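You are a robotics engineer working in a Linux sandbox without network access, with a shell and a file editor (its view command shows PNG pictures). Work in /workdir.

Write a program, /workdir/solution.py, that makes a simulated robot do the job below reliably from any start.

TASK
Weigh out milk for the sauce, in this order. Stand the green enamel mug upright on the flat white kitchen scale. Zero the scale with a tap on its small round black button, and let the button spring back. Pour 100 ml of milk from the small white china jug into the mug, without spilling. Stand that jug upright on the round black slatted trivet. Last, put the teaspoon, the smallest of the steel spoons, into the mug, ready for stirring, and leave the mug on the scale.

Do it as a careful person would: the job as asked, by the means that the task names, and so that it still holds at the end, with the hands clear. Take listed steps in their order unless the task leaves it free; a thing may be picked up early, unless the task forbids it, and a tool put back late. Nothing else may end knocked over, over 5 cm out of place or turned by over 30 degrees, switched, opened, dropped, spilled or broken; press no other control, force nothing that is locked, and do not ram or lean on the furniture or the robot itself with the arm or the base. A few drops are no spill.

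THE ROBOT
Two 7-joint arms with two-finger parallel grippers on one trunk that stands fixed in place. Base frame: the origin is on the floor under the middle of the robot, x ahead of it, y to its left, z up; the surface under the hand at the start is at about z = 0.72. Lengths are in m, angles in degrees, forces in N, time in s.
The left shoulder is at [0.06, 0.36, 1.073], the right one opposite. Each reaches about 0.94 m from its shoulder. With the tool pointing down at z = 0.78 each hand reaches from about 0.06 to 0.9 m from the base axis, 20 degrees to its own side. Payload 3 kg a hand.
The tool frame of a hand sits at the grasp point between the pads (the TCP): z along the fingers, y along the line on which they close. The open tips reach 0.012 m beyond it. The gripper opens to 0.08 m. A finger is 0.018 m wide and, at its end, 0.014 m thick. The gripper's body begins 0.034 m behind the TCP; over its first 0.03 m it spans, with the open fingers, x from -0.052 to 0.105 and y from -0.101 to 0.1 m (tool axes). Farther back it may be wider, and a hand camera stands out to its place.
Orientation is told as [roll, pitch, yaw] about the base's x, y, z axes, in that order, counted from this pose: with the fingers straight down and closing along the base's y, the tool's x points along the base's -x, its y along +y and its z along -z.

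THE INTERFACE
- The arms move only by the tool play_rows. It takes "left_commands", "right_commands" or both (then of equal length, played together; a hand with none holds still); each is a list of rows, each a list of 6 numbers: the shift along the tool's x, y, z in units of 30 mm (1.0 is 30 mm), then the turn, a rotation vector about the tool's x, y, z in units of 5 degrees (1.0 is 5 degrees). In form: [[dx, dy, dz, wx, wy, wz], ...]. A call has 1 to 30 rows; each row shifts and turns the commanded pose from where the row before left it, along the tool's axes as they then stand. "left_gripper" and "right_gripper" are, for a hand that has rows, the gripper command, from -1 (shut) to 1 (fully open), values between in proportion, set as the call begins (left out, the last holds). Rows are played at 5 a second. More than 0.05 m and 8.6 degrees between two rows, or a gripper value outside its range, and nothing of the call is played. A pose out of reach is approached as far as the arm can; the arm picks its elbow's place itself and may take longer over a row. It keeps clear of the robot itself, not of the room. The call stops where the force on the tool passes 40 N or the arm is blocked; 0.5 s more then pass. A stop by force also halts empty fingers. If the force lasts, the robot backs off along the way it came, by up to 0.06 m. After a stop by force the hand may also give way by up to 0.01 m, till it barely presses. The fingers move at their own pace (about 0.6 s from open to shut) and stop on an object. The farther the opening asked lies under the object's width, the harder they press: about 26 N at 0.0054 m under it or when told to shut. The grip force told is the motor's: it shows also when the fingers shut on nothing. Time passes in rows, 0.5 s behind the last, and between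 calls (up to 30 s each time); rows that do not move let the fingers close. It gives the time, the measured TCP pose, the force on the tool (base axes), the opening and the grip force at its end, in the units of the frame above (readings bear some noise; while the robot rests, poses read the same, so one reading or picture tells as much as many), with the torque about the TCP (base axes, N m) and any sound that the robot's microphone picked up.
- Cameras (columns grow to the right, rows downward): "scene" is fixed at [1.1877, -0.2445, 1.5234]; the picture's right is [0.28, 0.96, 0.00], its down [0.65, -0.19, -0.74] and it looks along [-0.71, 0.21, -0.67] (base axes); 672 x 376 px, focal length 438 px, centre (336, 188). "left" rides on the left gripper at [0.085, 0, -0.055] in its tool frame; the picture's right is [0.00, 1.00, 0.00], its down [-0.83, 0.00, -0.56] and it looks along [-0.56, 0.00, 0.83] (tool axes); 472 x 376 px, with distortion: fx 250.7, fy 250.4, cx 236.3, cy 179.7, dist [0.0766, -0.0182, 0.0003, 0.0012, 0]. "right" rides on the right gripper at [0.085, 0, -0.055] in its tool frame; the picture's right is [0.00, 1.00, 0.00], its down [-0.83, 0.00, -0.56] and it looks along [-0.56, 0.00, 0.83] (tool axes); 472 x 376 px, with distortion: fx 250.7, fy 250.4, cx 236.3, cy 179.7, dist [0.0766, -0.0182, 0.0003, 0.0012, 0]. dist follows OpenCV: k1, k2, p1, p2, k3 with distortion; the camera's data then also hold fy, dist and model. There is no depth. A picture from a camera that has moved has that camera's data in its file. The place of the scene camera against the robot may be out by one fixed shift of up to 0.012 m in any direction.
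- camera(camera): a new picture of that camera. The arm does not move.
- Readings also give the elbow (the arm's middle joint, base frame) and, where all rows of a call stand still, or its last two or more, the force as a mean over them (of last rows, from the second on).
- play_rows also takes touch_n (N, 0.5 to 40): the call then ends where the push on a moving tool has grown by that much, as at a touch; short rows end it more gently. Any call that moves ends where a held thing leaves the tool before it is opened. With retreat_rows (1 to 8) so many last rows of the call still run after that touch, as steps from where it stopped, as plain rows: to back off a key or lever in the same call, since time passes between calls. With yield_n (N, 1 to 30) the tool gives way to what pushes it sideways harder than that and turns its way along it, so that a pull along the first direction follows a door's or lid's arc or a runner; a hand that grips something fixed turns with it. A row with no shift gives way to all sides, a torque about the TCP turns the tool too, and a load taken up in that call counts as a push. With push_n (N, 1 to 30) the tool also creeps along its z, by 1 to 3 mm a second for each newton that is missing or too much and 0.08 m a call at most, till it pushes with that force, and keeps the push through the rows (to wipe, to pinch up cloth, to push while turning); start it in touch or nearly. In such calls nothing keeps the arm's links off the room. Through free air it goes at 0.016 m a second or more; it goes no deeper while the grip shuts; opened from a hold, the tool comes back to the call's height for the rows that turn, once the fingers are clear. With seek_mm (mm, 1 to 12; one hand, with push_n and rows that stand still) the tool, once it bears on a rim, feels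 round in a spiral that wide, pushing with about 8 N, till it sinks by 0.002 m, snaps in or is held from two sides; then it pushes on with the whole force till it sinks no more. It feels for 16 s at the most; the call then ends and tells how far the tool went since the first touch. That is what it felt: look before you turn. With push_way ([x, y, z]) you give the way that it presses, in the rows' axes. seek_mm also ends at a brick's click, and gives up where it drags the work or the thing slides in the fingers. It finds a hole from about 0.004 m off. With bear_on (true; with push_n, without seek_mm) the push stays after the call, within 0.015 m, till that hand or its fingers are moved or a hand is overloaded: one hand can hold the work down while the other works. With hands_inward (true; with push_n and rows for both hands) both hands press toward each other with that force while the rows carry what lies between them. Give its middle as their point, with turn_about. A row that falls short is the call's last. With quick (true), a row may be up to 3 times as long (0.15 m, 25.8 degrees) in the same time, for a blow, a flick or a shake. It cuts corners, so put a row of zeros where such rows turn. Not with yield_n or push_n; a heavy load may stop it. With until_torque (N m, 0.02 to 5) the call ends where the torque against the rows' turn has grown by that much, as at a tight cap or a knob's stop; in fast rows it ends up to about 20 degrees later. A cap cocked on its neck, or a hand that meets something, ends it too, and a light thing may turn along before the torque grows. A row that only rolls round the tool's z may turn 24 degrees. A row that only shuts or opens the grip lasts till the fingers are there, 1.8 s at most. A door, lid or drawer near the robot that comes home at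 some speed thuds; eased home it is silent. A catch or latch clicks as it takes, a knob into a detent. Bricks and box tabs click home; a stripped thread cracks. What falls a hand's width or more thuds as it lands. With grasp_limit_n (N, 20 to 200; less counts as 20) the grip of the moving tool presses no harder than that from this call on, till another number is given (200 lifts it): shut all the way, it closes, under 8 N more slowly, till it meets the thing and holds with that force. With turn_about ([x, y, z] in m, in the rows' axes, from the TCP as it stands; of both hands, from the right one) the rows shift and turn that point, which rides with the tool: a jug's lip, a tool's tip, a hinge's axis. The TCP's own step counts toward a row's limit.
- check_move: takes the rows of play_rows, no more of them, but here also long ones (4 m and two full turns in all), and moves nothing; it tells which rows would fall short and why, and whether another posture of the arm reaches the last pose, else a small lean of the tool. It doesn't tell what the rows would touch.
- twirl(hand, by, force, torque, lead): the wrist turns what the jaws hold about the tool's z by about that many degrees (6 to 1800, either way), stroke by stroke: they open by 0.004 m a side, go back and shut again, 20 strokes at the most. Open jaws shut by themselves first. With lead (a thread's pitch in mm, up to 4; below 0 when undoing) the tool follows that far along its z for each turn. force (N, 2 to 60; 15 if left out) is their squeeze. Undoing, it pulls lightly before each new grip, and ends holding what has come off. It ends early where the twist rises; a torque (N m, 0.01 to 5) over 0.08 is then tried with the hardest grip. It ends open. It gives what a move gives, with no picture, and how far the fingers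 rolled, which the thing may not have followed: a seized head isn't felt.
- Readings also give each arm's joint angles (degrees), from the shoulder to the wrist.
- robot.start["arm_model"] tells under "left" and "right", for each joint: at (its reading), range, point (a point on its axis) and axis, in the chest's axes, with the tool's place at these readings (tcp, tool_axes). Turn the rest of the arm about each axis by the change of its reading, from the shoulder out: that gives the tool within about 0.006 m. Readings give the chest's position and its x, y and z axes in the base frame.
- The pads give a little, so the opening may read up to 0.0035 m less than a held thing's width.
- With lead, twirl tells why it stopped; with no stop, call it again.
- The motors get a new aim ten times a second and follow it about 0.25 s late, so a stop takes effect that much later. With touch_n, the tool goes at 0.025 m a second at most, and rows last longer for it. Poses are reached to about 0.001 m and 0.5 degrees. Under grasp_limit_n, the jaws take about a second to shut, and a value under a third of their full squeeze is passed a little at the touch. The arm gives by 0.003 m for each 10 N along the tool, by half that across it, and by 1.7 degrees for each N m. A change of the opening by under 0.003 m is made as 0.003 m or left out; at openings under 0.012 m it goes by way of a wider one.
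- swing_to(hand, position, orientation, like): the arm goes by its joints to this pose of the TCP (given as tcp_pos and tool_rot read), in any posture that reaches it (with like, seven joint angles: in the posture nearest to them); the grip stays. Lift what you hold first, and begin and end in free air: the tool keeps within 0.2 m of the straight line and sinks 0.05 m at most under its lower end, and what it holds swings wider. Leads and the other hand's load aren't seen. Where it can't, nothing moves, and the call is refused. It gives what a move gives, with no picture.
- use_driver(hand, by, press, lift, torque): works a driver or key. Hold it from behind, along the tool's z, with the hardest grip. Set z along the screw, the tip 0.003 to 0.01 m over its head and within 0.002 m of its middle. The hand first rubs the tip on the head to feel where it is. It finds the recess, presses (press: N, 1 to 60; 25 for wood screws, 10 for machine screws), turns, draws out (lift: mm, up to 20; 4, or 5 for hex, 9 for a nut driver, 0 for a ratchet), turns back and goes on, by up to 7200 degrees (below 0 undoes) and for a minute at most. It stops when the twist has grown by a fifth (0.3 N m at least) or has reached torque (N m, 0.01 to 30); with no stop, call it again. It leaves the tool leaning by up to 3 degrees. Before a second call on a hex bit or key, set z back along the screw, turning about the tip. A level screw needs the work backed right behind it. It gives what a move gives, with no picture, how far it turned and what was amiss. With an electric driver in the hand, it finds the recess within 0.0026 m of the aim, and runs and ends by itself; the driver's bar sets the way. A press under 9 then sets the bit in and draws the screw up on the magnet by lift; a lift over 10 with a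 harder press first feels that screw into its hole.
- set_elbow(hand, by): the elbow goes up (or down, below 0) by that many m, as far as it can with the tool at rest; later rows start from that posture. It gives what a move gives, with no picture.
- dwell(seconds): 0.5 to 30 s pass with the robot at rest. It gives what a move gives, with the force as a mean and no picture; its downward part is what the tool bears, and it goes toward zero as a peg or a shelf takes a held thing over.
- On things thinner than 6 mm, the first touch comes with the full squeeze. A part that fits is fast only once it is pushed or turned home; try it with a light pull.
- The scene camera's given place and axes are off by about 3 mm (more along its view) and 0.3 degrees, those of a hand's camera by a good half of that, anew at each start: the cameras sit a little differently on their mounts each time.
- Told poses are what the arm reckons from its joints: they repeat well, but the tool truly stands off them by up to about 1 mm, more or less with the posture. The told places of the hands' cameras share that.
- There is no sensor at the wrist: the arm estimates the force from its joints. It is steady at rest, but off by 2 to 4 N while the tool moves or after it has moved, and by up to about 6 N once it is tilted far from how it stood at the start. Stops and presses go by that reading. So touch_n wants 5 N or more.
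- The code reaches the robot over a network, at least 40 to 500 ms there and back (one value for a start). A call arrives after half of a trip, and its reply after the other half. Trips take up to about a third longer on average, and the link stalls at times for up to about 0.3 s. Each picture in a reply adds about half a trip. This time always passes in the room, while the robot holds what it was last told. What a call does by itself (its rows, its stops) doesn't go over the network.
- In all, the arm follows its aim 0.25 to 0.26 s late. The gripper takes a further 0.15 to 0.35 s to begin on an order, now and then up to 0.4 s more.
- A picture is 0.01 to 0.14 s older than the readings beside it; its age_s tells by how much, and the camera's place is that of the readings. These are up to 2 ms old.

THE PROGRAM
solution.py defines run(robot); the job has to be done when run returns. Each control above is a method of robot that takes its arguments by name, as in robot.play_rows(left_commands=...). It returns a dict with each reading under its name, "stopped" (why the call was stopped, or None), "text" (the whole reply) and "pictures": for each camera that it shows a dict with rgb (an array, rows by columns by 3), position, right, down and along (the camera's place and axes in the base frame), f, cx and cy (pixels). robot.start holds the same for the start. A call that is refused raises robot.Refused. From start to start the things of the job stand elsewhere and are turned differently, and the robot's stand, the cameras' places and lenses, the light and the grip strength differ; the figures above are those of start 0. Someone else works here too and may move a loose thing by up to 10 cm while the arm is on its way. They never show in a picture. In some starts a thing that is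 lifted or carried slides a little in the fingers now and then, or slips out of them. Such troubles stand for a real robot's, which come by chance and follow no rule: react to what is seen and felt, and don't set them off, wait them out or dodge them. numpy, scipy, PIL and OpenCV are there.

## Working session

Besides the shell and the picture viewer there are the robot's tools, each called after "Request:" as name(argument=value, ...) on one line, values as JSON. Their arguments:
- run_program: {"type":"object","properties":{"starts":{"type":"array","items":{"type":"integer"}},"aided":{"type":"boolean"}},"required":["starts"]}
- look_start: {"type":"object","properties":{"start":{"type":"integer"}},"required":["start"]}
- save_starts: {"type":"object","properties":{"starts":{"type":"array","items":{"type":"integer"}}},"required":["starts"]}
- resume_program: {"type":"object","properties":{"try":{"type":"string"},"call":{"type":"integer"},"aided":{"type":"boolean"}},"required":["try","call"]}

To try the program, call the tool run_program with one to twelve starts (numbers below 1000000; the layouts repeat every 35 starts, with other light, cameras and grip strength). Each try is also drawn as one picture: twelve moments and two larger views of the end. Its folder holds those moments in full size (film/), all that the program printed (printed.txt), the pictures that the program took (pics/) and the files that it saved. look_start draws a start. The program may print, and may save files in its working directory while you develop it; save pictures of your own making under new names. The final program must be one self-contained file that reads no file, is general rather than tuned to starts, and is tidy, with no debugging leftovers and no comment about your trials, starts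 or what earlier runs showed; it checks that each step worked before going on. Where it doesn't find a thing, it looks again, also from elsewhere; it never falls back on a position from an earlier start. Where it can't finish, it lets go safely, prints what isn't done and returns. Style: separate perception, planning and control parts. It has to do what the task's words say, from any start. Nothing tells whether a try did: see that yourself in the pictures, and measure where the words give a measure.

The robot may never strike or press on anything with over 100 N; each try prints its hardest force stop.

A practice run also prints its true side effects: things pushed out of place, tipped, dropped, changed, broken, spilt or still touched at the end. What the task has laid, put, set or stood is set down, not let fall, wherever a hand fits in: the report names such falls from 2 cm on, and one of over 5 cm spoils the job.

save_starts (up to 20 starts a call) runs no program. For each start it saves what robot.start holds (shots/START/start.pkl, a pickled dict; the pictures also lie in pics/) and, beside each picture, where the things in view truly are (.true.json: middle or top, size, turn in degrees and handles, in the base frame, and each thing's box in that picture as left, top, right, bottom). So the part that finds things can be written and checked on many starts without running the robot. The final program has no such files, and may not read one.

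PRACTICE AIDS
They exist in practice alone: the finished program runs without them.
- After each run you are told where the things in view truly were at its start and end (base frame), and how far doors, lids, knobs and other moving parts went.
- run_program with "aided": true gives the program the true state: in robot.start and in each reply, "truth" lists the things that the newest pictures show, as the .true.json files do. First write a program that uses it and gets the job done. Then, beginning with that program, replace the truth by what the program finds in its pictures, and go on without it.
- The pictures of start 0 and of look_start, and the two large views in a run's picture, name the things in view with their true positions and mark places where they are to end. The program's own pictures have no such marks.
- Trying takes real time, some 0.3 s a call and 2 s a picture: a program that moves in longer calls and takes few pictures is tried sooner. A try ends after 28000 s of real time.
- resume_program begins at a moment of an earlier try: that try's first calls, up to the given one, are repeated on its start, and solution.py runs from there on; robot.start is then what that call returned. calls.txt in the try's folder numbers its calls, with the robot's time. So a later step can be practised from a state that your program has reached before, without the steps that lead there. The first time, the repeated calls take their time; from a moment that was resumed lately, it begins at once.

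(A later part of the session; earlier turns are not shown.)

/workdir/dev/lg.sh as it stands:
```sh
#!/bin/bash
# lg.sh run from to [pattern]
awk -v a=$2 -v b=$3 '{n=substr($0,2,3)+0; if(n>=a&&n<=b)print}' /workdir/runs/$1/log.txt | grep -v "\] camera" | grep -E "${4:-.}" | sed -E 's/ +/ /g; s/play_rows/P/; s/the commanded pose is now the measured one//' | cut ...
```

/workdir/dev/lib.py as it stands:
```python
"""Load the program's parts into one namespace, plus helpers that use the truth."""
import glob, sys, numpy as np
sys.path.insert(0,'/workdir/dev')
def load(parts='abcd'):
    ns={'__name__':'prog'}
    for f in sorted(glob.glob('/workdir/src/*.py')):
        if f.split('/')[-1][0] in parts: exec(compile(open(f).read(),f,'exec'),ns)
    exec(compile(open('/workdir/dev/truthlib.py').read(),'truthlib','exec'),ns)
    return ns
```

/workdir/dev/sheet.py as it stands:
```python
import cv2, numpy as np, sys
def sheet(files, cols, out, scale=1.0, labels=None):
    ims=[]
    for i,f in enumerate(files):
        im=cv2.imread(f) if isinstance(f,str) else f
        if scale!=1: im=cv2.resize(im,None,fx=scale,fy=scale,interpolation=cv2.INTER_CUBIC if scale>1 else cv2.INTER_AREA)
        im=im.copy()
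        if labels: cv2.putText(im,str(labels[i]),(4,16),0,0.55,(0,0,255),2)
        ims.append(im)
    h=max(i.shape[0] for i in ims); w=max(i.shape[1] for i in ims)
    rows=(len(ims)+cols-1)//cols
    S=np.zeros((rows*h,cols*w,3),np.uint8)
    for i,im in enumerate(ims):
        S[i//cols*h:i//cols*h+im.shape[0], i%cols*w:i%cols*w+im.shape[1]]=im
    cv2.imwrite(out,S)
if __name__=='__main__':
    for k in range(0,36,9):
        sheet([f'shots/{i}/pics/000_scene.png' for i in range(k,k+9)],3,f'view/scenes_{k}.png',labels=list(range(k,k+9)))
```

Request:
run_program(starts=[120,160,161,162,163,164,165,166,167,168,169,170], aided=true)

```text
start 120: the program ran to its end; ended at 534 s after 239 calls; force stops 0; side effects: none; picture: runs/029_start120/film.png
truly, at the start (base frame, m): enamel mug middle [0.348, 0.216, 0.76], turned -93.0 degrees; kitchen scale pan top [0.693, 0.195, 0.738], turned -90.0 degrees; kitchen scale tare button middle [0.589, 0.14, 0.739], slid to -0.0 (shut 0.0, open 0.002); milk jug middle [0.372, -0.246, 0.77], turned -76.0 degrees; trivet top [0.484, -0.43, 0.738], turned 7.0 degrees; teaspoon middle [0.326, 0.473, 0.727], turned 82.0 degrees; ladle middle [0.71, 0.45, 0.764], turned 180.0 degrees; groundnut bowl middle [0.625, 0.0, 0.754], turned 180.0 degrees; serving spoon middle [0.71, 0.35, 0.731], turned 180.0 degrees
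truly, at the end (base frame, m): enamel mug middle [0.68, 0.204, 0.778], turned 116.0 degrees; kitchen scale pan top [0.693, 0.195, 0.738], turned -90.0 degrees; kitchen scale tare button middle [0.589, 0.14, 0.739], slid to -0.0 (shut 0.0, open 0.002); milk jug middle [0.499, -0.43, 0.788], turned 0.0 degrees; teaspoon middle [0.67, 0.188, 0.795], turned 20.0 degrees; trivet middle [0.484, -0.43, 0.729], turned 7.0 degrees
truly, parts that move: kitchen scale tare button slides from 0 (shut) to 2 (open) mm: -0 at the start, -0 to -0 on the way, -0 at the end; front left ring knob turns from 0 (shut) to 160 (open) degrees: 0 at the start, 0 to 0 on the way, 0 at the end; dial turns from 0 (shut) to 355 (open) degrees: 0 at the start, 0 to 0 on the way, 0 at the end; back left ring knob turns from 0 (shut) to 160 (open) degrees: 0 at the start, 0 to 0 on the way, 0 at the end
left: [] milk 103 t 533.8 calls 239 cpu 141

start 160: the program ran to its end; ended at 565 s after 260 calls; force stops 0; side effects: none; picture: runs/029_start160/film.png
truly, at the start (base frame, m): enamel mug middle [0.415, 0.244, 0.76], turned 168.0 degrees; kitchen scale pan top [0.793, 0.095, 0.738], turned -90.0 degrees; kitchen scale tare button middle [0.689, 0.04, 0.739], slid to -0.0 (shut 0.0, open 0.002); milk jug middle [0.707, -0.256, 0.77], turned -89.0 degrees; trivet top [0.454, -0.417, 0.738], turned -3.0 degrees; teaspoon middle [0.487, 0.358, 0.727], turned 155.0 degrees; ladle middle [0.81, 0.35, 0.764], turned 180.0 degrees; groundnut bowl middle [0.725, -0.1, 0.754], turned 180.0 degrees; serving spoon middle [0.81, 0.25, 0.731], turned 180.0 degrees; mortar middle [0.875, -0.125, 0.765], turned 180.0 degrees; salt dish middle [0.835, -0.27, 0.743], turned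 180.0 degrees; kitchen scale middle [0.775, 0.095, 0.729], turned -90.0 degrees
truly, at the end (base frame, m): enamel mug middle [0.779, 0.109, 0.778], turned 118.0 degrees; kitchen scale pan top [0.793, 0.095, 0.738], turned -90.0 degrees; kitchen scale tare button middle [0.689, 0.04, 0.739], slid to -0.0 (shut 0.0, open 0.002); milk jug middle [0.468, -0.42, 0.788], turned 0.0 degrees; trivet top [0.454, -0.417, 0.738], turned -3.0 degrees; teaspoon middle [0.799, 0.085, 0.795], turned 141.0 degrees; trivet middle [0.454, -0.417, 0.729], turned -3.0 degrees
truly, parts that move: kitchen scale tare button slides from 0 (shut) to 2 (open) mm: -0 at the start, -0 to -0 on the way, -0 at the end; dial turns from 0 (shut) to 355 (open) degrees: 0 at the start, 0 to 0 on the way, 0 at the end; front left ring knob turns from 0 (shut) to 160 (open) degrees: 0 at the start, 0 to 0 on the way, 0 at the end
[99] Trying again: the jug slipped out.
left: [] milk 102 t 565.1 calls 260 cpu 120

start 161: the program ran to its end; ended at 470 s after 242 calls; force stops 0; side effects: none; picture: runs/029_start161/film.png
truly, at the start (base frame, m): enamel mug middle [0.422, 0.163, 0.76], turned -25.0 degrees; kitchen scale pan top [0.643, 0.195, 0.738], turned -90.0 degrees; kitchen scale tare button middle [0.539, 0.14, 0.739], slid to -0.0 (shut 0.0, open 0.002); milk jug middle [0.299, 0.032, 0.77], turned -91.0 degrees; trivet top [0.316, -0.23, 0.738], turned -141.0 degrees; teaspoon middle [0.374, 0.521, 0.727], turned 72.0 degrees; groundnut bowl middle [0.575, 0.0, 0.754], turned 180.0 degrees; trivet middle [0.316, -0.23, 0.729], turned -141.0 degrees; ladle middle [0.66, 0.45, 0.764], turned 180.0 degrees; serving spoon middle [0.66, 0.35, 0.731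], turned 180.0 degrees; mortar middle [0.725, -0.025, 0.765], turned 180.0 degrees; salt dish middle [0.685, -0.17, 0.743], turned 180.0 degrees
truly, at the end (base frame, m): enamel mug middle [0.625, 0.214, 0.778], turned 115.0 degrees; kitchen scale pan top [0.643, 0.195, 0.738], turned -90.0 degrees; kitchen scale tare button middle [0.539, 0.14, 0.739], slid to -0.0 (shut 0.0, open 0.002); milk jug middle [0.36, -0.221, 0.788], turned 0.0 degrees; trivet top [0.316, -0.23, 0.738], turned -141.0 degrees; teaspoon middle [0.64, 0.216, 0.795], turned -120.0 degrees; ladle middle [0.66, 0.45, 0.764], turned 180.0 degrees
truly, parts that move: kitchen scale tare button slides from 0 (shut) to 2 (open) mm: -0 at the start, -0 to -0 on the way, -0 at the end; front left ring knob turns from 0 (shut) to 160 (open) degrees: 0 at the start, 0 to 0 on the way, 0 at the end; dial turns from 0 (shut) to 355 (open) degrees: 0 at the start, 0 to 0 on the way, 0 at the end
[203] Trying again: the spoon slipped out.
left: [] milk 103 t 470.1 calls 242 cpu 118

start 162: the program ran to its end; ended at 500 s after 231 calls; force stops 0; side effects: none; picture: runs/029_start162/film.png
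truly, at the start (base frame, m): enamel mug middle [0.304, 0.15, 0.76], turned 22.0 degrees; kitchen scale pan top [0.643, 0.095, 0.738], turned -90.0 degrees; kitchen scale tare button middle [0.539, 0.04, 0.739], slid to -0.0 (shut 0.0, open 0.002); milk jug middle [0.323, -0.026, 0.77], turned 129.0 degrees; trivet top [0.366, -0.469, 0.738], turned 174.0 degrees; teaspoon middle [0.385, 0.398, 0.727], turned 130.0 degrees; ladle middle [0.66, 0.35, 0.764], turned 180.0 degrees; serving spoon middle [0.66, 0.25, 0.731], turned 180.0 degrees; groundnut bowl middle [0.575, -0.1, 0.754], turned 180.0 degrees; kitchen scale middle [0.625, 0.095, 0.729], turned -90.0 degrees; mortar middle [0.725, -0.125, 0.765], turned 180.0 degrees; salt dish middle [0.685, -0.27, 0.743], turned 180.0 degrees
truly, at the end (base frame, m): enamel mug middle [0.631, 0.11, 0.778], turned 119.0 degrees; kitchen scale pan top [0.643, 0.095, 0.738], turned -90.0 degrees; kitchen scale tare button middle [0.539, 0.04, 0.739], slid to -0.0 (shut 0.0, open 0.002); milk jug middle [0.346, -0.476, 0.788], turned -150.0 degrees; trivet top [0.366, -0.469, 0.738], turned 174.0 degrees; teaspoon middle [0.624, 0.089, 0.795], turned 45.0 degrees; trivet middle [0.366, -0.469, 0.729], turned 174.0 degrees
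truly, parts that move: kitchen scale tare button slides from 0 (shut) to 2 (open) mm: -0 at the start, -0 to -0 on the way, -0 at the end; dial turns from 0 (shut) to 355 (open) degrees: 0 at the start, 0 to 0 on the way, 0 at the end
[178] Trying again: the spoon slipped out.
left: [] milk 104 t 499.6 calls 231 cpu 139

start 163: the program ran to its end; ended at 452 s after 223 calls; force stops 0; side effects: none; picture: runs/029_start163/film.png
truly, at the start (base frame, m): enamel mug middle [0.383, 0.238, 0.76], turned 105.0 degrees; kitchen scale pan top [0.643, 0.195, 0.738], turned -90.0 degrees; kitchen scale tare button middle [0.539, 0.14, 0.739], slid to -0.0 (shut 0.0, open 0.002); milk jug middle [0.428, -0.22, 0.77], turned 161.0 degrees; trivet top [0.385, -0.414, 0.738], turned 38.0 degrees; teaspoon middle [0.378, 0.458, 0.727], turned 5.0 degrees; ladle middle [0.66, 0.45, 0.764], turned 180.0 degrees; serving spoon middle [0.66, 0.35, 0.731], turned 180.0 degrees; salt dish middle [0.685, -0.17, 0.743], turned 180.0 degrees; mortar middle [0.725, -0.025, 0.765], turned 180.0 degrees; groundnut bowl middle [0.575, 0.0, 0.754], turned 180.0 degrees; bowl of boiled managu middle [0.655, -0.35, 0.76], turned 180.0 degrees
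truly, at the end (base frame, m): enamel mug middle [0.629, 0.208, 0.778], turned 116.0 degrees; kitchen scale pan top [0.643, 0.195, 0.738], turned -90.0 degrees; kitchen scale tare button middle [0.539, 0.14, 0.739], slid to -0.0 (shut 0.0, open 0.002); milk jug middle [0.391, -0.429, 0.788], turned -61.0 degrees; trivet top [0.385, -0.414, 0.738], turned 38.0 degrees; teaspoon middle [0.622, 0.195, 0.794], turned -1.0 degrees; trivet middle [0.385, -0.414, 0.729], turned 38.0 degrees; ladle middle [0.66, 0.45, 0.764], turned 180.0 degrees; front left ring knob middle [0.567, -0.605, 0.767], turned to 0.0 degrees (shut 0.0, open 160.0)
truly, parts that move: kitchen scale tare button slides from 0 (shut) to 2 (open) mm: -0 at the start, -0 to -0 on the way, -0 at the end; front left ring knob turns from 0 (shut) to 160 (open) degrees: 0 at the start, 0 to 0 on the way, 0 at the end; dial turns from 0 (shut) to 355 (open) degrees: 0 at the start, 0 to 0 on the way, 0 at the end
left: [] milk 102 t 452.0 calls 223 cpu 128

start 164: the program ran to its end; ended at 354 s after 191 calls; force stops 0; side effects: none; picture: runs/029_start164/film.png
truly, at the start (base frame, m): enamel mug middle [0.261, 0.101, 0.76], turned -113.0 degrees; kitchen scale pan top [0.643, 0.195, 0.738], turned -90.0 degrees; kitchen scale tare button middle [0.539, 0.14, 0.739], slid to -0.0 (shut 0.0, open 0.002); milk jug middle [0.363, -0.053, 0.77], turned -56.0 degrees; trivet top [0.411, -0.271, 0.738], turned 151.0 degrees; teaspoon middle [0.464, 0.211, 0.727], turned 70.0 degrees; ladle middle [0.66, 0.45, 0.764], turned 180.0 degrees; serving spoon middle [0.66, 0.35, 0.731], turned 180.0 degrees; groundnut bowl middle [0.575, 0.0, 0.754], turned 180.0 degrees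; kitchen scale middle [0.625, 0.195, 0.729], turned -90.0 degrees; trivet middle [0.411, -0.271, 0.729], turned 151.0 degrees; utensil crock middle [0.9, 0.32, 0.8], turned 180.0 degrees
truly, at the end (base frame, m): enamel mug middle [0.629, 0.209, 0.778], turned 119.0 degrees; kitchen scale pan top [0.643, 0.195, 0.738], turned -90.0 degrees; kitchen scale tare button middle [0.539, 0.14, 0.739], slid to -0.0 (shut 0.0, open 0.002); milk jug middle [0.403, -0.284, 0.788], turned -120.0 degrees; teaspoon middle [0.626, 0.178, 0.798], turned 60.0 degrees; trivet middle [0.411, -0.271, 0.729], turned 151.0 degrees; ladle middle [0.66, 0.45, 0.764], turned 180.0 degrees
truly, parts that move: kitchen scale tare button slides from 0 (shut) to 2 (open) mm: -0 at the start, -0 to -0 on the way, -0 at the end; front left ring knob turns from 0 (shut) to 160 (open) degrees: 0 at the start, 0 to 0 on the way, 0 at the end; dial turns from 0 (shut) to 355 (open) degrees: 0 at the start, 0 to 0 on the way, 0 at the end
left: [] milk 102 t 353.9 calls 191 cpu 92

start 165: the program ran to its end; ended at 420 s after 212 calls; force stops 0; side effects: none; picture: runs/029_start165/film.png
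truly, at the start (base frame, m): enamel mug middle [0.344, 0.096, 0.76], turned -28.0 degrees; kitchen scale pan top [0.643, 0.195, 0.738], turned -90.0 degrees; kitchen scale tare button middle [0.539, 0.14, 0.739], slid to -0.0 (shut 0.0, open 0.002); milk jug middle [0.294, -0.169, 0.77], turned -168.0 degrees; trivet top [0.318, -0.333, 0.738], turned -178.0 degrees; teaspoon middle [0.288, 0.536, 0.727], turned 0.0 degrees; serving spoon middle [0.66, 0.35, 0.731], turned 180.0 degrees; ladle middle [0.66, 0.45, 0.764], turned 180.0 degrees; kitchen scale middle [0.625, 0.195, 0.729], turned -90.0 degrees; groundnut bowl middle [0.575, 0.0, 0.754], turned 180.0 degrees; salt dish middle [0.685, -0.17, 0.743], turned 180.0 degrees; mortar middle [0.725, -0.025, 0.765], turned 180.0 degrees; bowl of boiled managu middle [0.655, -0.35, 0.76], turned 180.0 degrees
truly, at the end (base frame, m): enamel mug middle [0.63, 0.209, 0.778], turned 119.0 degrees; kitchen scale pan top [0.643, 0.195, 0.738], turned -90.0 degrees; kitchen scale tare button middle [0.539, 0.14, 0.739], slid to -0.0 (shut 0.0, open 0.002); milk jug middle [0.323, -0.307, 0.788], turned 0.0 degrees; trivet top [0.318, -0.333, 0.738], turned -178.0 degrees; teaspoon middle [0.62, 0.197, 0.795], turned -1.0 degrees; trivet middle [0.318, -0.333, 0.729], turned -178.0 degrees; ladle middle [0.66, 0.45, 0.764], turned 180.0 degrees; front left ring knob middle [0.567, -0.605, 0.767], turned to 0.0 degrees (shut 0.0, open 160.0)
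truly, parts that move: kitchen scale tare button slides from 0 (shut) to 2 (open) mm: -0 at the start, -0 to -0 on the way, -0 at the end; front left ring knob turns from 0 (shut) to 160 (open) degrees: 0 at the start, 0 to 0 on the way, 0 at the end; dial turns from 0 (shut) to 355 (open) degrees: 0 at the start, 0 to 0 on the way, 0 at the end
left: [] milk 102 t 419.8 calls 212 cpu 109

start 166: the program ran to its end; ended at 357 s after 206 calls; force stops 0; side effects: none; picture: runs/029_start166/film.png
truly, at the start (base frame, m): enamel mug middle [0.363, 0.08, 0.76], turned 73.0 degrees; kitchen scale pan top [0.643, 0.145, 0.738], turned -90.0 degrees; kitchen scale tare button middle [0.539, 0.09, 0.739], slid to -0.0 (shut 0.0, open 0.002); milk jug middle [0.396, -0.08, 0.77], turned 97.0 degrees; trivet top [0.389, -0.308, 0.738], turned -88.0 degrees; teaspoon middle [0.371, 0.227, 0.727], turned 154.0 degrees; salt dish middle [0.685, -0.22, 0.743], turned 180.0 degrees; groundnut bowl middle [0.575, -0.05, 0.754], turned 180.0 degrees; mortar middle [0.725, -0.075, 0.765], turned 180.0 degrees; bowl of boiled managu middle [0.655, -0.4, 0.76], turned 180.0 degrees; trivet middle [0.389, -0.308, 0.729], turned -88.0 degrees; ladle middle [0.66, 0.4, 0.764], turned 180.0 degrees; serving spoon middle [0.66, 0.3, 0.731], turned 180.0 degrees; lid middle [0.835, -0.465, 0.823], turned -100.0 degrees; kitchen scale middle [0.625, 0.145, 0.729], turned -90.0 degrees
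truly, at the end (base frame, m): enamel mug middle [0.631, 0.157, 0.778], turned 117.0 degrees; kitchen scale pan top [0.643, 0.145, 0.738], turned -90.0 degrees; kitchen scale tare button middle [0.539, 0.09, 0.739], slid to -0.0 (shut 0.0, open 0.002); milk jug middle [0.397, -0.283, 0.788], turned 0.0 degrees; trivet top [0.389, -0.308, 0.738], turned -88.0 degrees; teaspoon middle [0.65, 0.153, 0.795], turned -141.0 degrees; trivet middle [0.389, -0.308, 0.729], turned -88.0 degrees; ladle middle [0.66, 0.4, 0.764], turned 180.0 degrees
truly, parts that move: kitchen scale tare button slides from 0 (shut) to 2 (open) mm: -0 at the start, -0 to -0 on the way, -0 at the end; dial turns from 0 (shut) to 355 (open) degrees: 0 at the start, 0 to 0 on the way, 0 at the end; front left ring knob turns from 0 (shut) to 160 (open) degrees: 0 at the start, 0 to 0 on the way, 0 at the end
[17] Trying again: the mug is not where it was.
left: [] milk 104 t 357.0 calls 206 cpu 92

start 167: the program ran to its end; ended at 473 s after 264 calls; force stops 0; side effects: spilled 6 ml or g; something was spilt; picture: runs/029_start167/film.png
truly, at the start (base frame, m): enamel mug middle [0.489, 0.115, 0.76], turned -142.0 degrees; kitchen scale pan top [0.843, 0.145, 0.738], turned -90.0 degrees; kitchen scale tare button middle [0.739, 0.09, 0.739], slid to -0.0 (shut 0.0, open 0.002); milk jug middle [0.459, -0.219, 0.77], turned 58.0 degrees; trivet top [0.583, -0.476, 0.738], turned -18.0 degrees; teaspoon middle [0.528, 0.484, 0.727], turned 142.0 degrees; groundnut bowl middle [0.775, -0.05, 0.754], turned 180.0 degrees; ladle middle [0.86, 0.4, 0.764], turned 180.0 degrees; salt dish middle [0.885, -0.22, 0.743], turned 180.0 degrees; mortar middle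 [0.925, -0.075, 0.765], turned 180.0 degrees
truly, at the end (base frame, m): enamel mug middle [0.813, 0.166, 0.778], turned 125.0 degrees; kitchen scale pan top [0.843, 0.145, 0.738], turned -90.0 degrees; kitchen scale tare button middle [0.739, 0.09, 0.739], slid to -0.0 (shut 0.0, open 0.002); milk jug middle [0.599, -0.475, 0.788], turned 0.0 degrees; teaspoon middle [0.833, 0.141, 0.796], turned 140.0 degrees
truly, parts that move: kitchen scale tare button slides from 0 (shut) to 2 (open) mm: -0 at the start, -0 to -0 on the way, -0 at the end; dial turns from 0 (shut) to 355 (open) degrees: 0 at the start, 0 to 0 on the way, 0 at the end; front left ring knob turns from 0 (shut) to 160 (open) degrees: 0 at the start, 0 to 0 on the way, 0 at the end; back left ring knob turns from 0 (shut) to 160 (open) degrees: 0 at the start, 0 to 0 on the way, 0 at the end
[72] Trying again: the jug slipped out.
[228] Trying again: the spoon slipped out.
left: [] milk 103 t 473.3 calls 264 cpu 121

start 168: the program ran to its end; ended at 409 s after 220 calls; force stops 0; side effects: none; picture: runs/029_start168/film.png
truly, at the start (base frame, m): enamel mug middle [0.405, -0.049, 0.76], turned -39.0 degrees; kitchen scale pan top [0.643, 0.145, 0.738], turned -90.0 degrees; kitchen scale tare button middle [0.539, 0.09, 0.739], slid to -0.0 (shut 0.0, open 0.002); milk jug middle [0.254, 0.008, 0.77], turned -115.0 degrees; trivet top [0.361, -0.34, 0.738], turned 36.0 degrees; teaspoon middle [0.409, 0.41, 0.727], turned -31.0 degrees; kitchen scale middle [0.625, 0.145, 0.729], turned -90.0 degrees; serving spoon middle [0.66, 0.3, 0.731], turned 180.0 degrees; ladle middle [0.66, 0.4, 0.764], turned 180.0 degrees; groundnut bowl middle [0.575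, -0.05, 0.754], turned 180.0 degrees; pestle middle [0.775, 0.13, 0.739], turned -85.0 degrees; trivet middle [0.361, -0.34, 0.729], turned 36.0 degrees; salt dish middle [0.685, -0.22, 0.743], turned 180.0 degrees; bowl of boiled managu middle [0.655, -0.4, 0.76], turned 180.0 degrees; mortar middle [0.725, -0.075, 0.765], turned 180.0 degrees
truly, at the end (base frame, m): enamel mug middle [0.628, 0.16, 0.778], turned 118.0 degrees; kitchen scale pan top [0.643, 0.145, 0.738], turned -90.0 degrees; kitchen scale tare button middle [0.539, 0.09, 0.739], slid to -0.0 (shut 0.0, open 0.002); milk jug middle [0.404, -0.339, 0.788], turned 0.0 degrees; teaspoon middle [0.641, 0.16, 0.794], turned -119.0 degrees; trivet middle [0.361, -0.34, 0.729], turned 36.0 degrees; ladle middle [0.66, 0.4, 0.764], turned 180.0 degrees
truly, parts that move: kitchen scale tare button slides from 0 (shut) to 2 (open) mm: -0 at the start, -0 to -0 on the way, -0 at the end; dial turns from 0 (shut) to 355 (open) degrees: 0 at the start, 0 to 0 on the way, 0 at the end; front left ring knob turns from 0 (shut) to 160 (open) degrees: 0 at the start, 0 to 0 on the way, 0 at the end
left: [] milk 103 t 409.4 calls 220 cpu 112

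start 169: the program ran to its end; ended at 490 s after 222 calls; force stops 0; side effects: none; picture: runs/029_start169/film.png
truly, at the start (base frame, m): enamel mug middle [0.453, 0.32, 0.76], turned -89.0 degrees; kitchen scale pan top [0.643, 0.195, 0.738], turned -90.0 degrees; kitchen scale tare button middle [0.539, 0.14, 0.739], slid to -0.0 (shut 0.0, open 0.002); milk jug middle [0.391, -0.037, 0.77], turned 125.0 degrees; trivet top [0.362, -0.236, 0.738], turned -4.0 degrees; teaspoon middle [0.284, 0.442, 0.727], turned 23.0 degrees; ladle middle [0.66, 0.45, 0.764], turned 180.0 degrees; groundnut bowl middle [0.575, 0.0, 0.754], turned 180.0 degrees; mortar middle [0.725, -0.025, 0.765], turned 180.0 degrees; serving spoon middle [0.66, 0.35, 0.731], turned 180.0 degrees; salt dish middle [0.685, -0.17, 0.743], turned 180.0 degrees; kitchen scale middle [0.625, 0.195, 0.729], turned -90.0 degrees; pestle middle [0.775, 0.18, 0.739], turned -85.0 degrees
truly, at the end (base frame, m): enamel mug middle [0.628, 0.208, 0.778], turned 123.0 degrees; kitchen scale pan top [0.643, 0.195, 0.738], turned -90.0 degrees; kitchen scale tare button middle [0.539, 0.14, 0.739], slid to -0.0 (shut 0.0, open 0.002); milk jug middle [0.38, -0.238, 0.788], turned 0.0 degrees; teaspoon middle [0.619, 0.191, 0.795], turned 20.0 degrees; ladle middle [0.66, 0.45, 0.764], turned 180.0 degrees; front left ring knob middle [0.567, -0.605, 0.767], turned to 0.0 degrees (shut 0.0, open 160.0); trivet middle [0.362, -0.236, 0.729], turned -4.0 degrees
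truly, parts that move: kitchen scale tare button slides from 0 (shut) to 2 (open) mm: -0 at the start, -0 to -0 on the way, -0 at the end; front left ring knob turns from 0 (shut) to 160 (open) degrees: 0 at the start, 0 to 0 on the way, 0 at the end; back left ring knob turns from 0 (shut) to 160 (open) degrees: 0 at the start, 0 to 0 on the way, 0 at the end; dial turns from 0 (shut) to 355 (open) degrees: 0 at the start, 0 to 0 on the way, 0 at the end
left: [] milk 103 t 489.7 calls 222 cpu 147

start 170: the program ran to its end; ended at 395 s after 206 calls; force stops 0; side effects: none; picture: runs/029_start170/film.png
truly, at the start (base frame, m): enamel mug middle [0.475, 0.149, 0.76], turned -75.0 degrees; kitchen scale pan top [0.693, 0.145, 0.738], turned -90.0 degrees; kitchen scale tare button middle [0.589, 0.09, 0.739], slid to -0.0 (shut 0.0, open 0.002); milk jug middle [0.346, -0.002, 0.77], turned -46.0 degrees; trivet top [0.346, -0.23, 0.738], turned 102.0 degrees; teaspoon middle [0.428, 0.441, 0.727], turned -102.0 degrees; groundnut bowl middle [0.625, -0.05, 0.754], turned 180.0 degrees; mortar middle [0.775, -0.075, 0.765], turned 180.0 degrees; salt dish middle [0.735, -0.22, 0.743], turned 180.0 degrees; ladle middle [0.71, 0.4, 0.764], turned 180.0 degrees; kitchen scale middle [0.675, 0.145, 0.729], turned -90.0 degrees; bowl of boiled managu middle [0.705, -0.4, 0.76], turned 180.0 degrees
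truly, at the end (base frame, m): enamel mug middle [0.679, 0.158, 0.778], turned 117.0 degrees; kitchen scale pan top [0.693, 0.145, 0.738], turned -90.0 degrees; kitchen scale tare button middle [0.589, 0.09, 0.739], slid to -0.0 (shut 0.0, open 0.002); milk jug middle [0.387, -0.217, 0.788], turned 0.0 degrees; trivet top [0.346, -0.23, 0.738], turned 102.0 degrees; teaspoon middle [0.688, 0.128, 0.795], turned 100.0 degrees
truly, parts that move: kitchen scale tare button slides from 0 (shut) to 2 (open) mm: -0 at the start, -0 to -0 on the way, -0 at the end; dial turns from 0 (shut) to 355 (open) degrees: 0 at the start, 0 to 0 on the way, 0 at the end
[173] Trying again: the spoon is not where it was.
left: [] milk 104 t 395.4 calls 206 cpu 103
```

```bash
cd /workdir; W=230 dev/lg.sh 029_start167 55 90 | cut -c1-260; echo; W=230 dev/lg.sh 029_start160 90 104 | cut -c1-260
```

```text
[ 55 130.6] SEE scale 0.63 [ 0.8275 0.1455 0.72 0. -0. 0.0171] err [2.5 0.5 0. ] [0. 0. 0.] tilt 0
[ 55 130.6] SEE mug 0.66 [ 0.8178 0.1534 0.738 0. 0. 117. ] err [-4.4 0.5 0. ] [ 0. 0. -8.] tilt 0
[ 55 130.6] READ 0
[ 55 130.6] PRINT Done: zero the scale
[ 56 130.6] SEE scale 0.62 [ 0.8276 0.1454 0.72 0. -0. -0.0682] err [2.6 0.4 0. ] [ 0. 0. -0.1] tilt 0
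[ 56 130.6] SEE mug 0.63 [ 0.8181 0.1535 0.738 0. 0. 120. ] err [-4.1 0.6 0. ] [ 0. 0. -5.] tilt 0
[ 56 130.6] READ 0
[ 57 137.8] P left 7 {} -> [0.714, 0.1307, 0.9999, -0.1, -17.8, 9.2] w 0.08 g 0.1 F [1.1, -1.4, -2.0] q [-14, 28, 39, 102, -37, 45, 53] 
[ 58 140.8] swing_to left 0 {} -> [0.4506, -0.2327, 0.9997, 0.1, 0.0, -122.6] w 0.08 g 0.1 F [1.1, -1.2, 0.8] q [15, 50, 62, 80, -45, 76, -44] 
[ 58 140.8] PLAN left 5.7 of 12 [0. 0. 0.086 0. 0. 0. ] [ 14. 51. 63. 80. -45. 76. -44.]
[ 59 142.4] P left 5 {'left_gripper': 1.0} -> [0.4494, -0.2319, 0.9069, 0.1, 0.1, -122.6] w 0.08 g 0.1 F [0.6, -0.9, 1.4] q [15, 56, 58, 84, -50, 67, -41] 
[ 60 142.4] SEE jug 0.85 [ 0.4495 -0.2334 0.72 0. -0. -122.3665] err [-0.2 0.4 0. ] [ 0. 0. -0.4] tilt 0
[ 61 144.6] P left 6 {'left_gripper': 1.0} -> [0.4486, -0.2325, 0.8417, 0.1, 0.0, -122.6] w 0.08 g 0.1 F [-0.1, -0.2, 1.6] q [18, 61, 54, 84, -53, 62, -40] 
[ 62 144.6] SEE jug 0.8 [ 0.4491 -0.2335 0.72 0. -0. -122.3729] err [-0.7 0.3 0. ] [ 0. 0. -0.4] tilt 0
[ 63 147.6] P left 10 {'touch_n': 8} -> [0.4486, -0.2332, 0.8072, 0.1, 0.0, -122.6] w 0.08 g 0.0 F [1.5, -0.7, 1.7] q [19, 64, 51, 84, -54, 59, -40] 
[ 64 149.4] P left 4 {'left_gripper': -1.0} -> [0.4489, -0.2333, 0.8071, -0.1, 0.0, -122.6] w 0.0612 g 29.3 F [2.0, -1.4, 1.8] q [19, 64, 51, 83, -54, 60, -40] 
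[ 65 149.4] HOLD jug 0.88 [-0.0019 0. 0.0876 0. -0.5373 -0. ] err [-1.5 -0.3 -0.5] [-0.1 0.5 -0.6] tilt 0
[ 66 151.7] P left 7 {} -> [0.4489, -0.2324, 0.8418, 0.0, 0.0, -122.6] w 0.0612 g 29.1 F [0.9, -0.8, -4.6] q [17, 61, 54, 84, -53, 62, -40] 
[ 67 151.7] HOLD jug 1.01 [-0.0019 0. 0.0876 0. -0.5373 -0. ] err [-1.4 -0.5 -0.8] [ 0. 0.5 -0.6] tilt 0
[ 68 154.9] P left 6 {} -> [0.4495, -0.2322, 0.8725, 0.0, 0.1, -122.5] w 0.0 g 21.6 F [0.5, -1.4, -0.1] q [17, 58, 55, 85, -51, 64, -40] STOP stopped in row 6 (left hand): the held thing left the tool; 
[ 68 154.9] move short [ 0.0004 0.0013 0.001 -0. 0.1 -0.1271]
[ 69 156.4] dwell right 0 {'seconds': 1.0} -> [0.3597, -0.4495, 1.1294, 20.2, 14.2, -0.1] w 0.08 g 0.1 F [-1.3, -1.1, 1.7] q [-7, -32, -15, 139, 7, 92, -17] 
[ 70 156.4] HOLD jug 0.28 [-0.0019 0. 0.0876 0. -0.5373 0. ] err [ 6. -4.7 64.8] [0. 0.6 2.4] tilt 0
[ 71 159.1] P left 4 {'left_gripper': 1.0} -> [0.4495, -0.2323, 0.8724, 0.0, 0.1, -122.6] w 0.0796 g 0.0 F [0.5, -1.5, -0.1] q [17, 58, 55, 85, -51, 64, -41] 
[ 72 162.1] P left 12 {} -> [0.449, -0.2323, 0.9724, 0.0, 0.1, -122.6] w 0.0796 g 0.1 F [1.0, -0.9, -1.0] q [15, 51, 60, 82, -45, 72, -43] 
[ 72 162.1] PRINT Trying again: the jug slipped out.
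[ 73 163.6] P left 4 {} -> [0.4489, -0.2325, 1.0001, 0.0, 0.1, -122.5] w 0.0796 g 0.1 F [0.8, -1.5, -0.4] q [15, 50, 62, 80, -44, 76, -44] 
[ 74 166.8] swing_to left 0 {} -> [0.3601, 0.45, 1.1307, -20.1, 14.2, 0.1] w 0.0796 g 0.0 F [2.0, -1.0, 0.8] q [-7, -32, -15, 138, 7, 92, -17] 
[ 75 168.7] swing_to right 0 {} -> [0.4521, -0.2309, 1.0002, -0.2, 24.2, 18.0] w 0.08 g 0.1 F [-1.2, -2.2, -0.4] q [0, -4, 18, 131, 1, 77, -1] 
[ 75 168.7] PLAN right 0.0 of 8 [ -2. -4. 20. 131. 1. 77. -1.]
[ 76 170.1] P right 4 {'right_gripper': 1.0} -> [0.4529, -0.2315, 0.9301, 0.2, 24.1, 18.4] w 0.08 g 0.0 F [-1.5, -1.3, 0.6] q [0, 3, 18, 135, -1, 66, 0] 
[ 77 170.1] SEE jug 0.78 [ 0.4434 -0.2271 0.72 0. -0. -125.9538] err [0.5 1.2 0. ] [ 0. 0. -1.] tilt 0
[ 78 172.3] P right 6 {} -> [0.4523, -0.2317, 1.0002, 0.2, 24.1, 18.4] w 0.08 g 0.1 F [-0.9, -2.1, -0.2] q [0, -4, 18, 131, 1, 77, -1] 
[ 79 174.8] swing_to right 0 {} -> [0.3611, -0.4495, 1.13, 19.8, 13.9, -0.2] w 0.08 g 0.1 F [-1.0, 0.3, 1.0] q [-7, -32, -15, 139, 7, 92, -17] 
[ 80 177.3] swing_to left 0 {} -> [0.7177, 0.1309, 1.0002, 0.3, -17.7, 9.0] w 0.0796 g 0.1 F [0.5, -0.8, 0.3] q [-14, 29, 40, 101, -38, 46, 53] 
[ 80 177.3] PLAN left 0.9 of 9 [-16. 29. 42. 101. -39. 46. 54.]
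[ 81 178.8] P left 5 {'left_gripper': 1.0} -> [0.7172, 0.1304, 0.9004, 0.0, -17.8, 9.1] w 0.0796 g 0.0 F [1.7, -0.8, 0.9] q [-9, 36, 32, 103, -46, 37, 60] 
[ 82 178.8] SEE scale 0.63 [ 0.8275 0.1455 0.72 0. -0. -0.0674] err [2.5 0.5 0. ] [ 0. 0. -0.1] tilt 0
[ 82 178.8] SEE mug 0.66 [ 0.8182 0.1535 0.738 0. 0. 120. ] err [-4. 0.6 0. ] [ 0. 0. -5.] tilt 0
[ 82 178.8] READ 0
[ 83 184.0] P left 7 {} -> [0.7167, 0.1313, 1.0003, -0.1, -17.9, 9.0] w 0.0796 g 0.0 F [1.6, -2.2, 0.2] q [-14, 28, 39, 102, -37, 45, 53] 
[ 84 187.1] swing_to left 0 {} -> [0.4438, -0.2269, 1.0004, 0.1, 0.0, -125.9] w 0.0796 g 0.1 F [1.7, -0.4, 0.0] q [13, 49, 63, 83, -45, 75, -46] 
[ 84 187.1] PLAN left 5.6 of 12 [0. 0. 0.086 0. 0. 0. ] [ 13. 50. 64. 83. -45. 75. -46.]
[ 85 188.6] P left 5 {'left_gripper': 1.0} -> [0.4435, -0.2273, 0.9061, 0.1, 0.0, -125.8] w 0.0796 g 0.0 F [0.8, -1.2, 1.6] q [14, 55, 58, 87, -50, 66, -44] 
[ 86 188.6] SEE jug 0.8 [ 0.4428 -0.2283 0.72 0. -0. -125.6083] err [-0.2 -0. 0. ] [ 0. 0. -0.6] tilt 0
[ 87 190.8] P left 6 {'left_gripper': 1.0} -> [0.442, -0.2279, 0.8415, 0.1, 0.0, -125.8] w 0.0796 g 0.0 F [0.2, 0.0, 1.1] q [17, 60, 54, 87, -53, 61, -42] 
[ 88 190.8] SEE jug 0.77 [ 0.4425 -0.2283 0.72 0. -0. -125.2657] err [-0.5 0. 0. ] [ 0. 0. -0.3] tilt 0
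[ 89 193.7] P left 10 {'touch_n': 8} -> [0.4419, -0.2279, 0.8061, 0.1, 0.0, -125.3] w 0.0796 g 0.1 F [0.2, -1.9, 2.4] q [18, 63, 51, 86, -54, 58, -41] 
[ 90 195.5] P left 4 {'left_gripper': -1.0} -> [0.442, -0.2279, 0.806, 0.1, 0.0, -125.3] w 0.061 g 28.8 F [-0.1, -1.4, 2.7] q [18, 63, 51, 86, -54, 58, -41] 

[ 90 235.3] P left 6 {'left_gripper': 1.0} -> [0.4589, -0.1217, 0.8413, 0.0, 0.0, -180.0] w 0.0801 g 0.0 F [0.3, 0.3, 1.1] q [0, 51, 56, 107, -54, 54, -98] 
[ 91 235.3] SEE jug 0.87 [ 0.4582 -0.1209 0.72 0. -0. 179.7312] err [-1.3 -0.9 0. ] [ 0. 0. -0.3] tilt 0
[ 92 239.0] P left 10 {'touch_n': 8} -> [0.4582, -0.1214, 0.8062, 0.0, 0.0, -179.9] w 0.0801 g 0.0 F [-0.6, 3.3, 0.9] q [2, 54, 53, 106, -56, 51, -97] 
[ 93 241.2] P left 4 {'left_gripper': -1.0} -> [0.4584, -0.1211, 0.8064, 0.1, 0.0, -179.9] w 0.0611 g 29.4 F [-1.0, 3.4, 1.1] q [2, 54, 53, 106, -56, 51, -96] 
[ 94 241.2] HOLD jug 0.86 [-0.0015 0. 0.0872 0. -0.6167 0. ] err [-1.7 -0.3 -0.8] [0.1 0.6 0.1] tilt 0
[ 95 244.1] P left 7 {} -> [0.4582, -0.1219, 0.8395, 0.1, -0.2, -179.9] w 0.0 g 22.5 F [0.8, -0.6, 0.6] q [0, 51, 56, 107, -53, 53, -98] STOP stopped in row 7 (left hand): the held thing left the tool; 
[ 95 244.1] move short [ -0. -0.001 -0.002 0.1 -0.2 -359.6312]
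[ 96 245.9] dwell right 0 {'seconds': 1.0} -> [0.3598, -0.45, 1.13, 19.8, 13.9, 0.0] w 0.0798 g 0.2 F [0.9, -1.1, -0.6] q [-7, -32, -15, 139, 7, 92, -17] 
[ 97 245.9] HOLD jug 0.96 [-0.0042 0.0014 0.1197 -0.0094 -0.0083 0.0111] err [-1.9 -0.8 -0.2] [ 0.1 -0.2 -0. ] tilt 0
[ 98 249.2] P left 4 {'left_gripper': 1.0} -> [0.4582, -0.1219, 0.8395, 0.1, -0.2, -180.0] w 0.0798 g 0.0 F [0.7, -0.3, 0.8] q [0, 51, 56, 107, -53, 53, -98] 
[ 99 252.5] P left 12 {} -> [0.4588, -0.1217, 0.9402, 0.2, -0.2, -179.9] w 0.0798 g 0.0 F [-0.9, -0.2, -0.5] q [-5, 42, 65, 107, -44, 61, -102] 
[ 99 252.5] PRINT Trying again: the jug slipped out.
[100 254.7] P left 6 {} -> [0.4589, -0.121, 1.0004, 0.1, -0.2, -179.9] w 0.0798 g 0.1 F [-0.7, 0.5, 0.6] q [-9, 39, 70, 104, -40, 67, -105] 
[101 258.2] swing_to left 0 {} -> [0.3598, 0.45, 1.1298, -19.9, 14.1, 0.0] w 0.0798 g 0.0 F [2.8, -0.1, -0.4] q [-7, -32, -15, 139, 7, 92, -17] 
[102 261.6] swing_to right 0 {} -> [0.4601, -0.1202, 0.9997, -0.3, 24.1, 30.9] w 0.0798 g 0.1 F [0.5, -0.6, -1.2] q [-34, 12, 67, 120, -10, 80, 9] 
[102 261.6] PLAN right 0.0 of 11 [-36. 14. 70. 120. -11. 80. 10.]
[103 263.4] P right 4 {'right_gripper': 1.0} -> [0.4602, -0.1206, 0.9303, 0.1, 24.5, 31.0] w 0.0798 g 0.1 F [0.1, -0.4, -0.5] q [-27, 22, 60, 123, -17, 72, 14] 
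[104 263.4] SEE jug 0.85 [ 0.4556 -0.12 0.72 0. -0. -179.0267] err [0.1 0. 0. ] [0. 0. 1.] tilt 0
```

```bash
cd /workdir; W=170 dev/lg.sh 029_start167 90 200 "READ|PRINT|PLAN|STOP|HOLD" | cut -c1-170 | head -90; ls runs/029_start167; cd dev; python runlib.py 3 029_start167:62 029_start167:67 029_start167:70 029_start167:77 029_start167:86 029_start167:88
```

```text
[ 91 195.5] HOLD jug 0.79 [ 0. -0. 0.0865 -0. -0. -0. ] err [-0.8 0.3 -0.5] [ 0.1 0. -0.3] tilt 0
[ 93 197.8] HOLD jug 0.9 [ 0. -0. 0.0865 -0. -0. -0. ] err [-0.8 -0.1 -0.8] [ 0. 0. -0.3] tilt 0
[ 95 200.9] HOLD jug 0.92 [ 0. -0. 0.0865 -0. -0. -0. ] err [-0.5 0.6 -0.7] [ 0. 0. -0.3] tilt 0
[ 98 211.2] HOLD jug 0.65 [ 0. -0. 0.0865 -0. 0. 0. ] err [-0.1 -0.4 -0.5] [-0.1 -0.2 -0. ] tilt 0
[100 213.2] HOLD jug 0.67 [ 0. -0. 0.0865 -0. 0. 0. ] err [-0.1 -0.3 -0.4] [-0.1 -0.2 -0. ] tilt 0
[101 218.1] PLAN right 5.6 of 16 [-10. 17. 29. 118. 72. 39. 64.]
[103 221.1] READ 0
[105 224.8] HOLD jug 0.76 [ 0. -0. 0.0865 0. -0. 0. ] err [ 0.2 -0.8 0. ] [ 0.2 0. -0.2] tilt 22
[106 224.8] READ 0
[108 226.9] HOLD jug 0.72 [ 0. -0. 0.0865 0. -0. 0. ] err [ 0. -0.4 -0. ] [-0.3 -0.4 -0.3] tilt 25
[109 226.9] READ 0
[111 229.0] HOLD jug 0.75 [ 0. -0. 0.0865 -0. -0. 0. ] err [-0.8 -0.1 -1. ] [-0. -0.3 -0.1] tilt 28
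[112 229.0] READ 0
[114 231.1] HOLD jug 0.76 [ 0. -0. 0.0865 -0. 0. 0. ] err [ 0. 0. -0.6] [-0.3 0. -0.3] tilt 31
[115 231.1] READ 0
[117 233.2] HOLD jug 0.71 [ 0. -0. 0.0865 -0. 0. 0. ] err [-0.8 -0.4 -0.7] [-0.2 -0.3 -0.2] tilt 34
[118 233.2] READ 0
[120 235.3] HOLD jug 0.66 [ 0. -0. 0.0865 -0. -0. 0. ] err [-0.4 -0. -1.3] [-0.3 -0.2 0.3] tilt 37
[121 235.3] READ 0
[123 237.6] HOLD jug 0.67 [ 0. -0. 0.0865 -0. -0. 0. ] err [ 0.3 -0.1 -1.3] [0.1 0.1 0.6] tilt 40
[124 237.6] READ 0
[126 239.9] HOLD jug 0.69 [ 0. -0. 0.0865 -0. -0. 0. ] err [-0.7 -0.1 -0.1] [ 0.1 -0.2 0.6] tilt 43
[127 239.9] READ 0
[129 242.3] HOLD jug 0.69 [ 0. -0. 0.0865 0. -0. 0. ] err [-0.2 0.5 -0.1] [-0.2 -0.1 0.4] tilt 46
[130 242.3] READ 0
[132 244.6] HOLD jug 0.69 [ 0. -0. 0.0865 -0. -0. 0. ] err [ 0.2 -0.2 -0.1] [-0.2 0.1 0.4] tilt 49
[133 244.6] READ 6
[135 246.8] HOLD jug 0.71 [ 0. -0. 0.0865 -0. 0. 0. ] err [-0.6 0. -0.6] [-0.2 -0.3 0.4] tilt 52
[136 246.8] READ 16
[138 248.8] HOLD jug 0.68 [ 0. -0. 0.0865 -0. -0. 0. ] err [ 0.1 0. -0.3] [-0.2 -0.2 0.5] tilt 55
[139 248.8] READ 29
[141 251.1] HOLD jug 0.71 [ 0. -0. 0.0865 -0. -0. 0. ] err [-0.2 -0.3 -0.2] [-0.2 -0.1 0.4] tilt 58
[142 251.1] READ 42
[144 253.2] HOLD jug 0.75 [ 0. -0. 0.0865 -0. -0. 0. ] err [ 0.1 -0.2 -0.3] [-0. -0.2 0.6] tilt 61
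[145 253.2] READ 58
[147 255.4] HOLD jug 0.76 [ 0. -0. 0.0865 -0. -0. 0. ] err [-0. 0.1 -0.5] [-0.1 -0.1 0.6] tilt 64
[148 255.4] READ 75
[150 257.3] HOLD jug 0.78 [ 0. -0. 0.0865 -0. -0. 0. ] err [0.2 0.2 0. ] [-0.7 0.3 -0. ] tilt 65
[151 257.3] READ 86
[153 259.2] HOLD jug 0.77 [ 0. -0. 0.0865 -0. -0. 0. ] err [-0.6 0.6 -0.1] [-0.2 0. 0.4] tilt 66
[154 259.2] READ 93
[156 261.1] HOLD jug 0.78 [ 0. -0. 0.0865 -0. -0. 0. ] err [-0.3 -0.4 0.4] [-0.4 0.3 0.2] tilt 66
[157 261.1] READ 97
[159 263.0] HOLD jug 0.77 [ 0. -0. 0.0865 -0. -0. 0. ] err [ 0. 0.7 -0.2] [-0.6 0.5 0.1] tilt 66
[160 263.0] READ 100
[162 264.9] HOLD jug 0.76 [ 0. -0. 0.0865 -0. -0. 0. ] err [ 0. 0.7 -0.3] [-0.6 0.5 0.1] tilt 66
[163 264.9] READ 102
[165 267.1] HOLD jug 0.74 [ 0. -0. 0.0865 -0. -0. 0. ] err [-0.5 -0.6 -0.6] [ 0.2 0. -0.1] tilt 57
[167 269.5] READ 103
[169 272.5] HOLD jug 0.76 [ 0. -0. 0.0865 -0. -0. 0. ] err [ 0.5 0. -0.9] [ 0.1 0.1 -0.2] tilt 22
[171 275.4] HOLD jug 0.55 [ 0. -0. 0.0865 -0. -0. 0. ] err [ 0.1 -0.7 -0.2] [0.1 0.2 0.5] tilt 0
[173 282.4] PRINT Done: pour 100 ml of milk
[175 296.6] HOLD jug 0.54 [ 0. -0. 0.0865 -0. -0. 0. ] err [ 0.3 -0.5 -0.4] [0.1 0.2 0.5] tilt 0
[177 303.1] HOLD jug 0.83 [ 0. -0. 0.0865 -0. -0. 0. ] err [0.8 0.5 0.4] [ 0. 0. -0.1] tilt 0
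[179 304.6] HOLD jug 0.9 [ 0. -0. 0.0865 -0. -0. 0. ] err [-0.4 -0.4 0.1] [ 0. 0. -0.1] tilt 0
[181 309.6] P left 16 {'touch_n': 6} -> [0.4998, 0.0004, 0.8061, 0.0, 0.0, 180.0] w 0.061 g 28.6 F [0.6, -0.6, -2.4] q [-19, 53, 60, 118, -64, 50, -102] STOP stopped in r
[188 326.2] PLAN right 1.2 of 30 [0. 0. 0.086 0. 0. 0. ] [ 9. 9. 31. 120. -6. 53. -136.]
[195 335.0] HOLD jug 0.81 [-0.0014 -0. 0.0871 -0. -0.5061 0. ] err [ 0.2 1. -0.6] [-0.4 0.7 -0.3] tilt 0
[197 337.3] HOLD jug 0.94 [-0.0014 -0. 0.0871 -0. -0.5061 0. ] err [0.2 0.6 0.1] [-0.4 0.6 -0.3] tilt 0
[200 346.2] HOLD jug 0.86 [-0.0014 -0. 0.0871 -0. -0.5061 0. ] err [ 0.4 -0.1 0.3] [-0.1 0.7 -0.3] tilt 0
calls.txt
film
film.png
log.txt
meta.pkl
pics
printed.txt
solution.py
```

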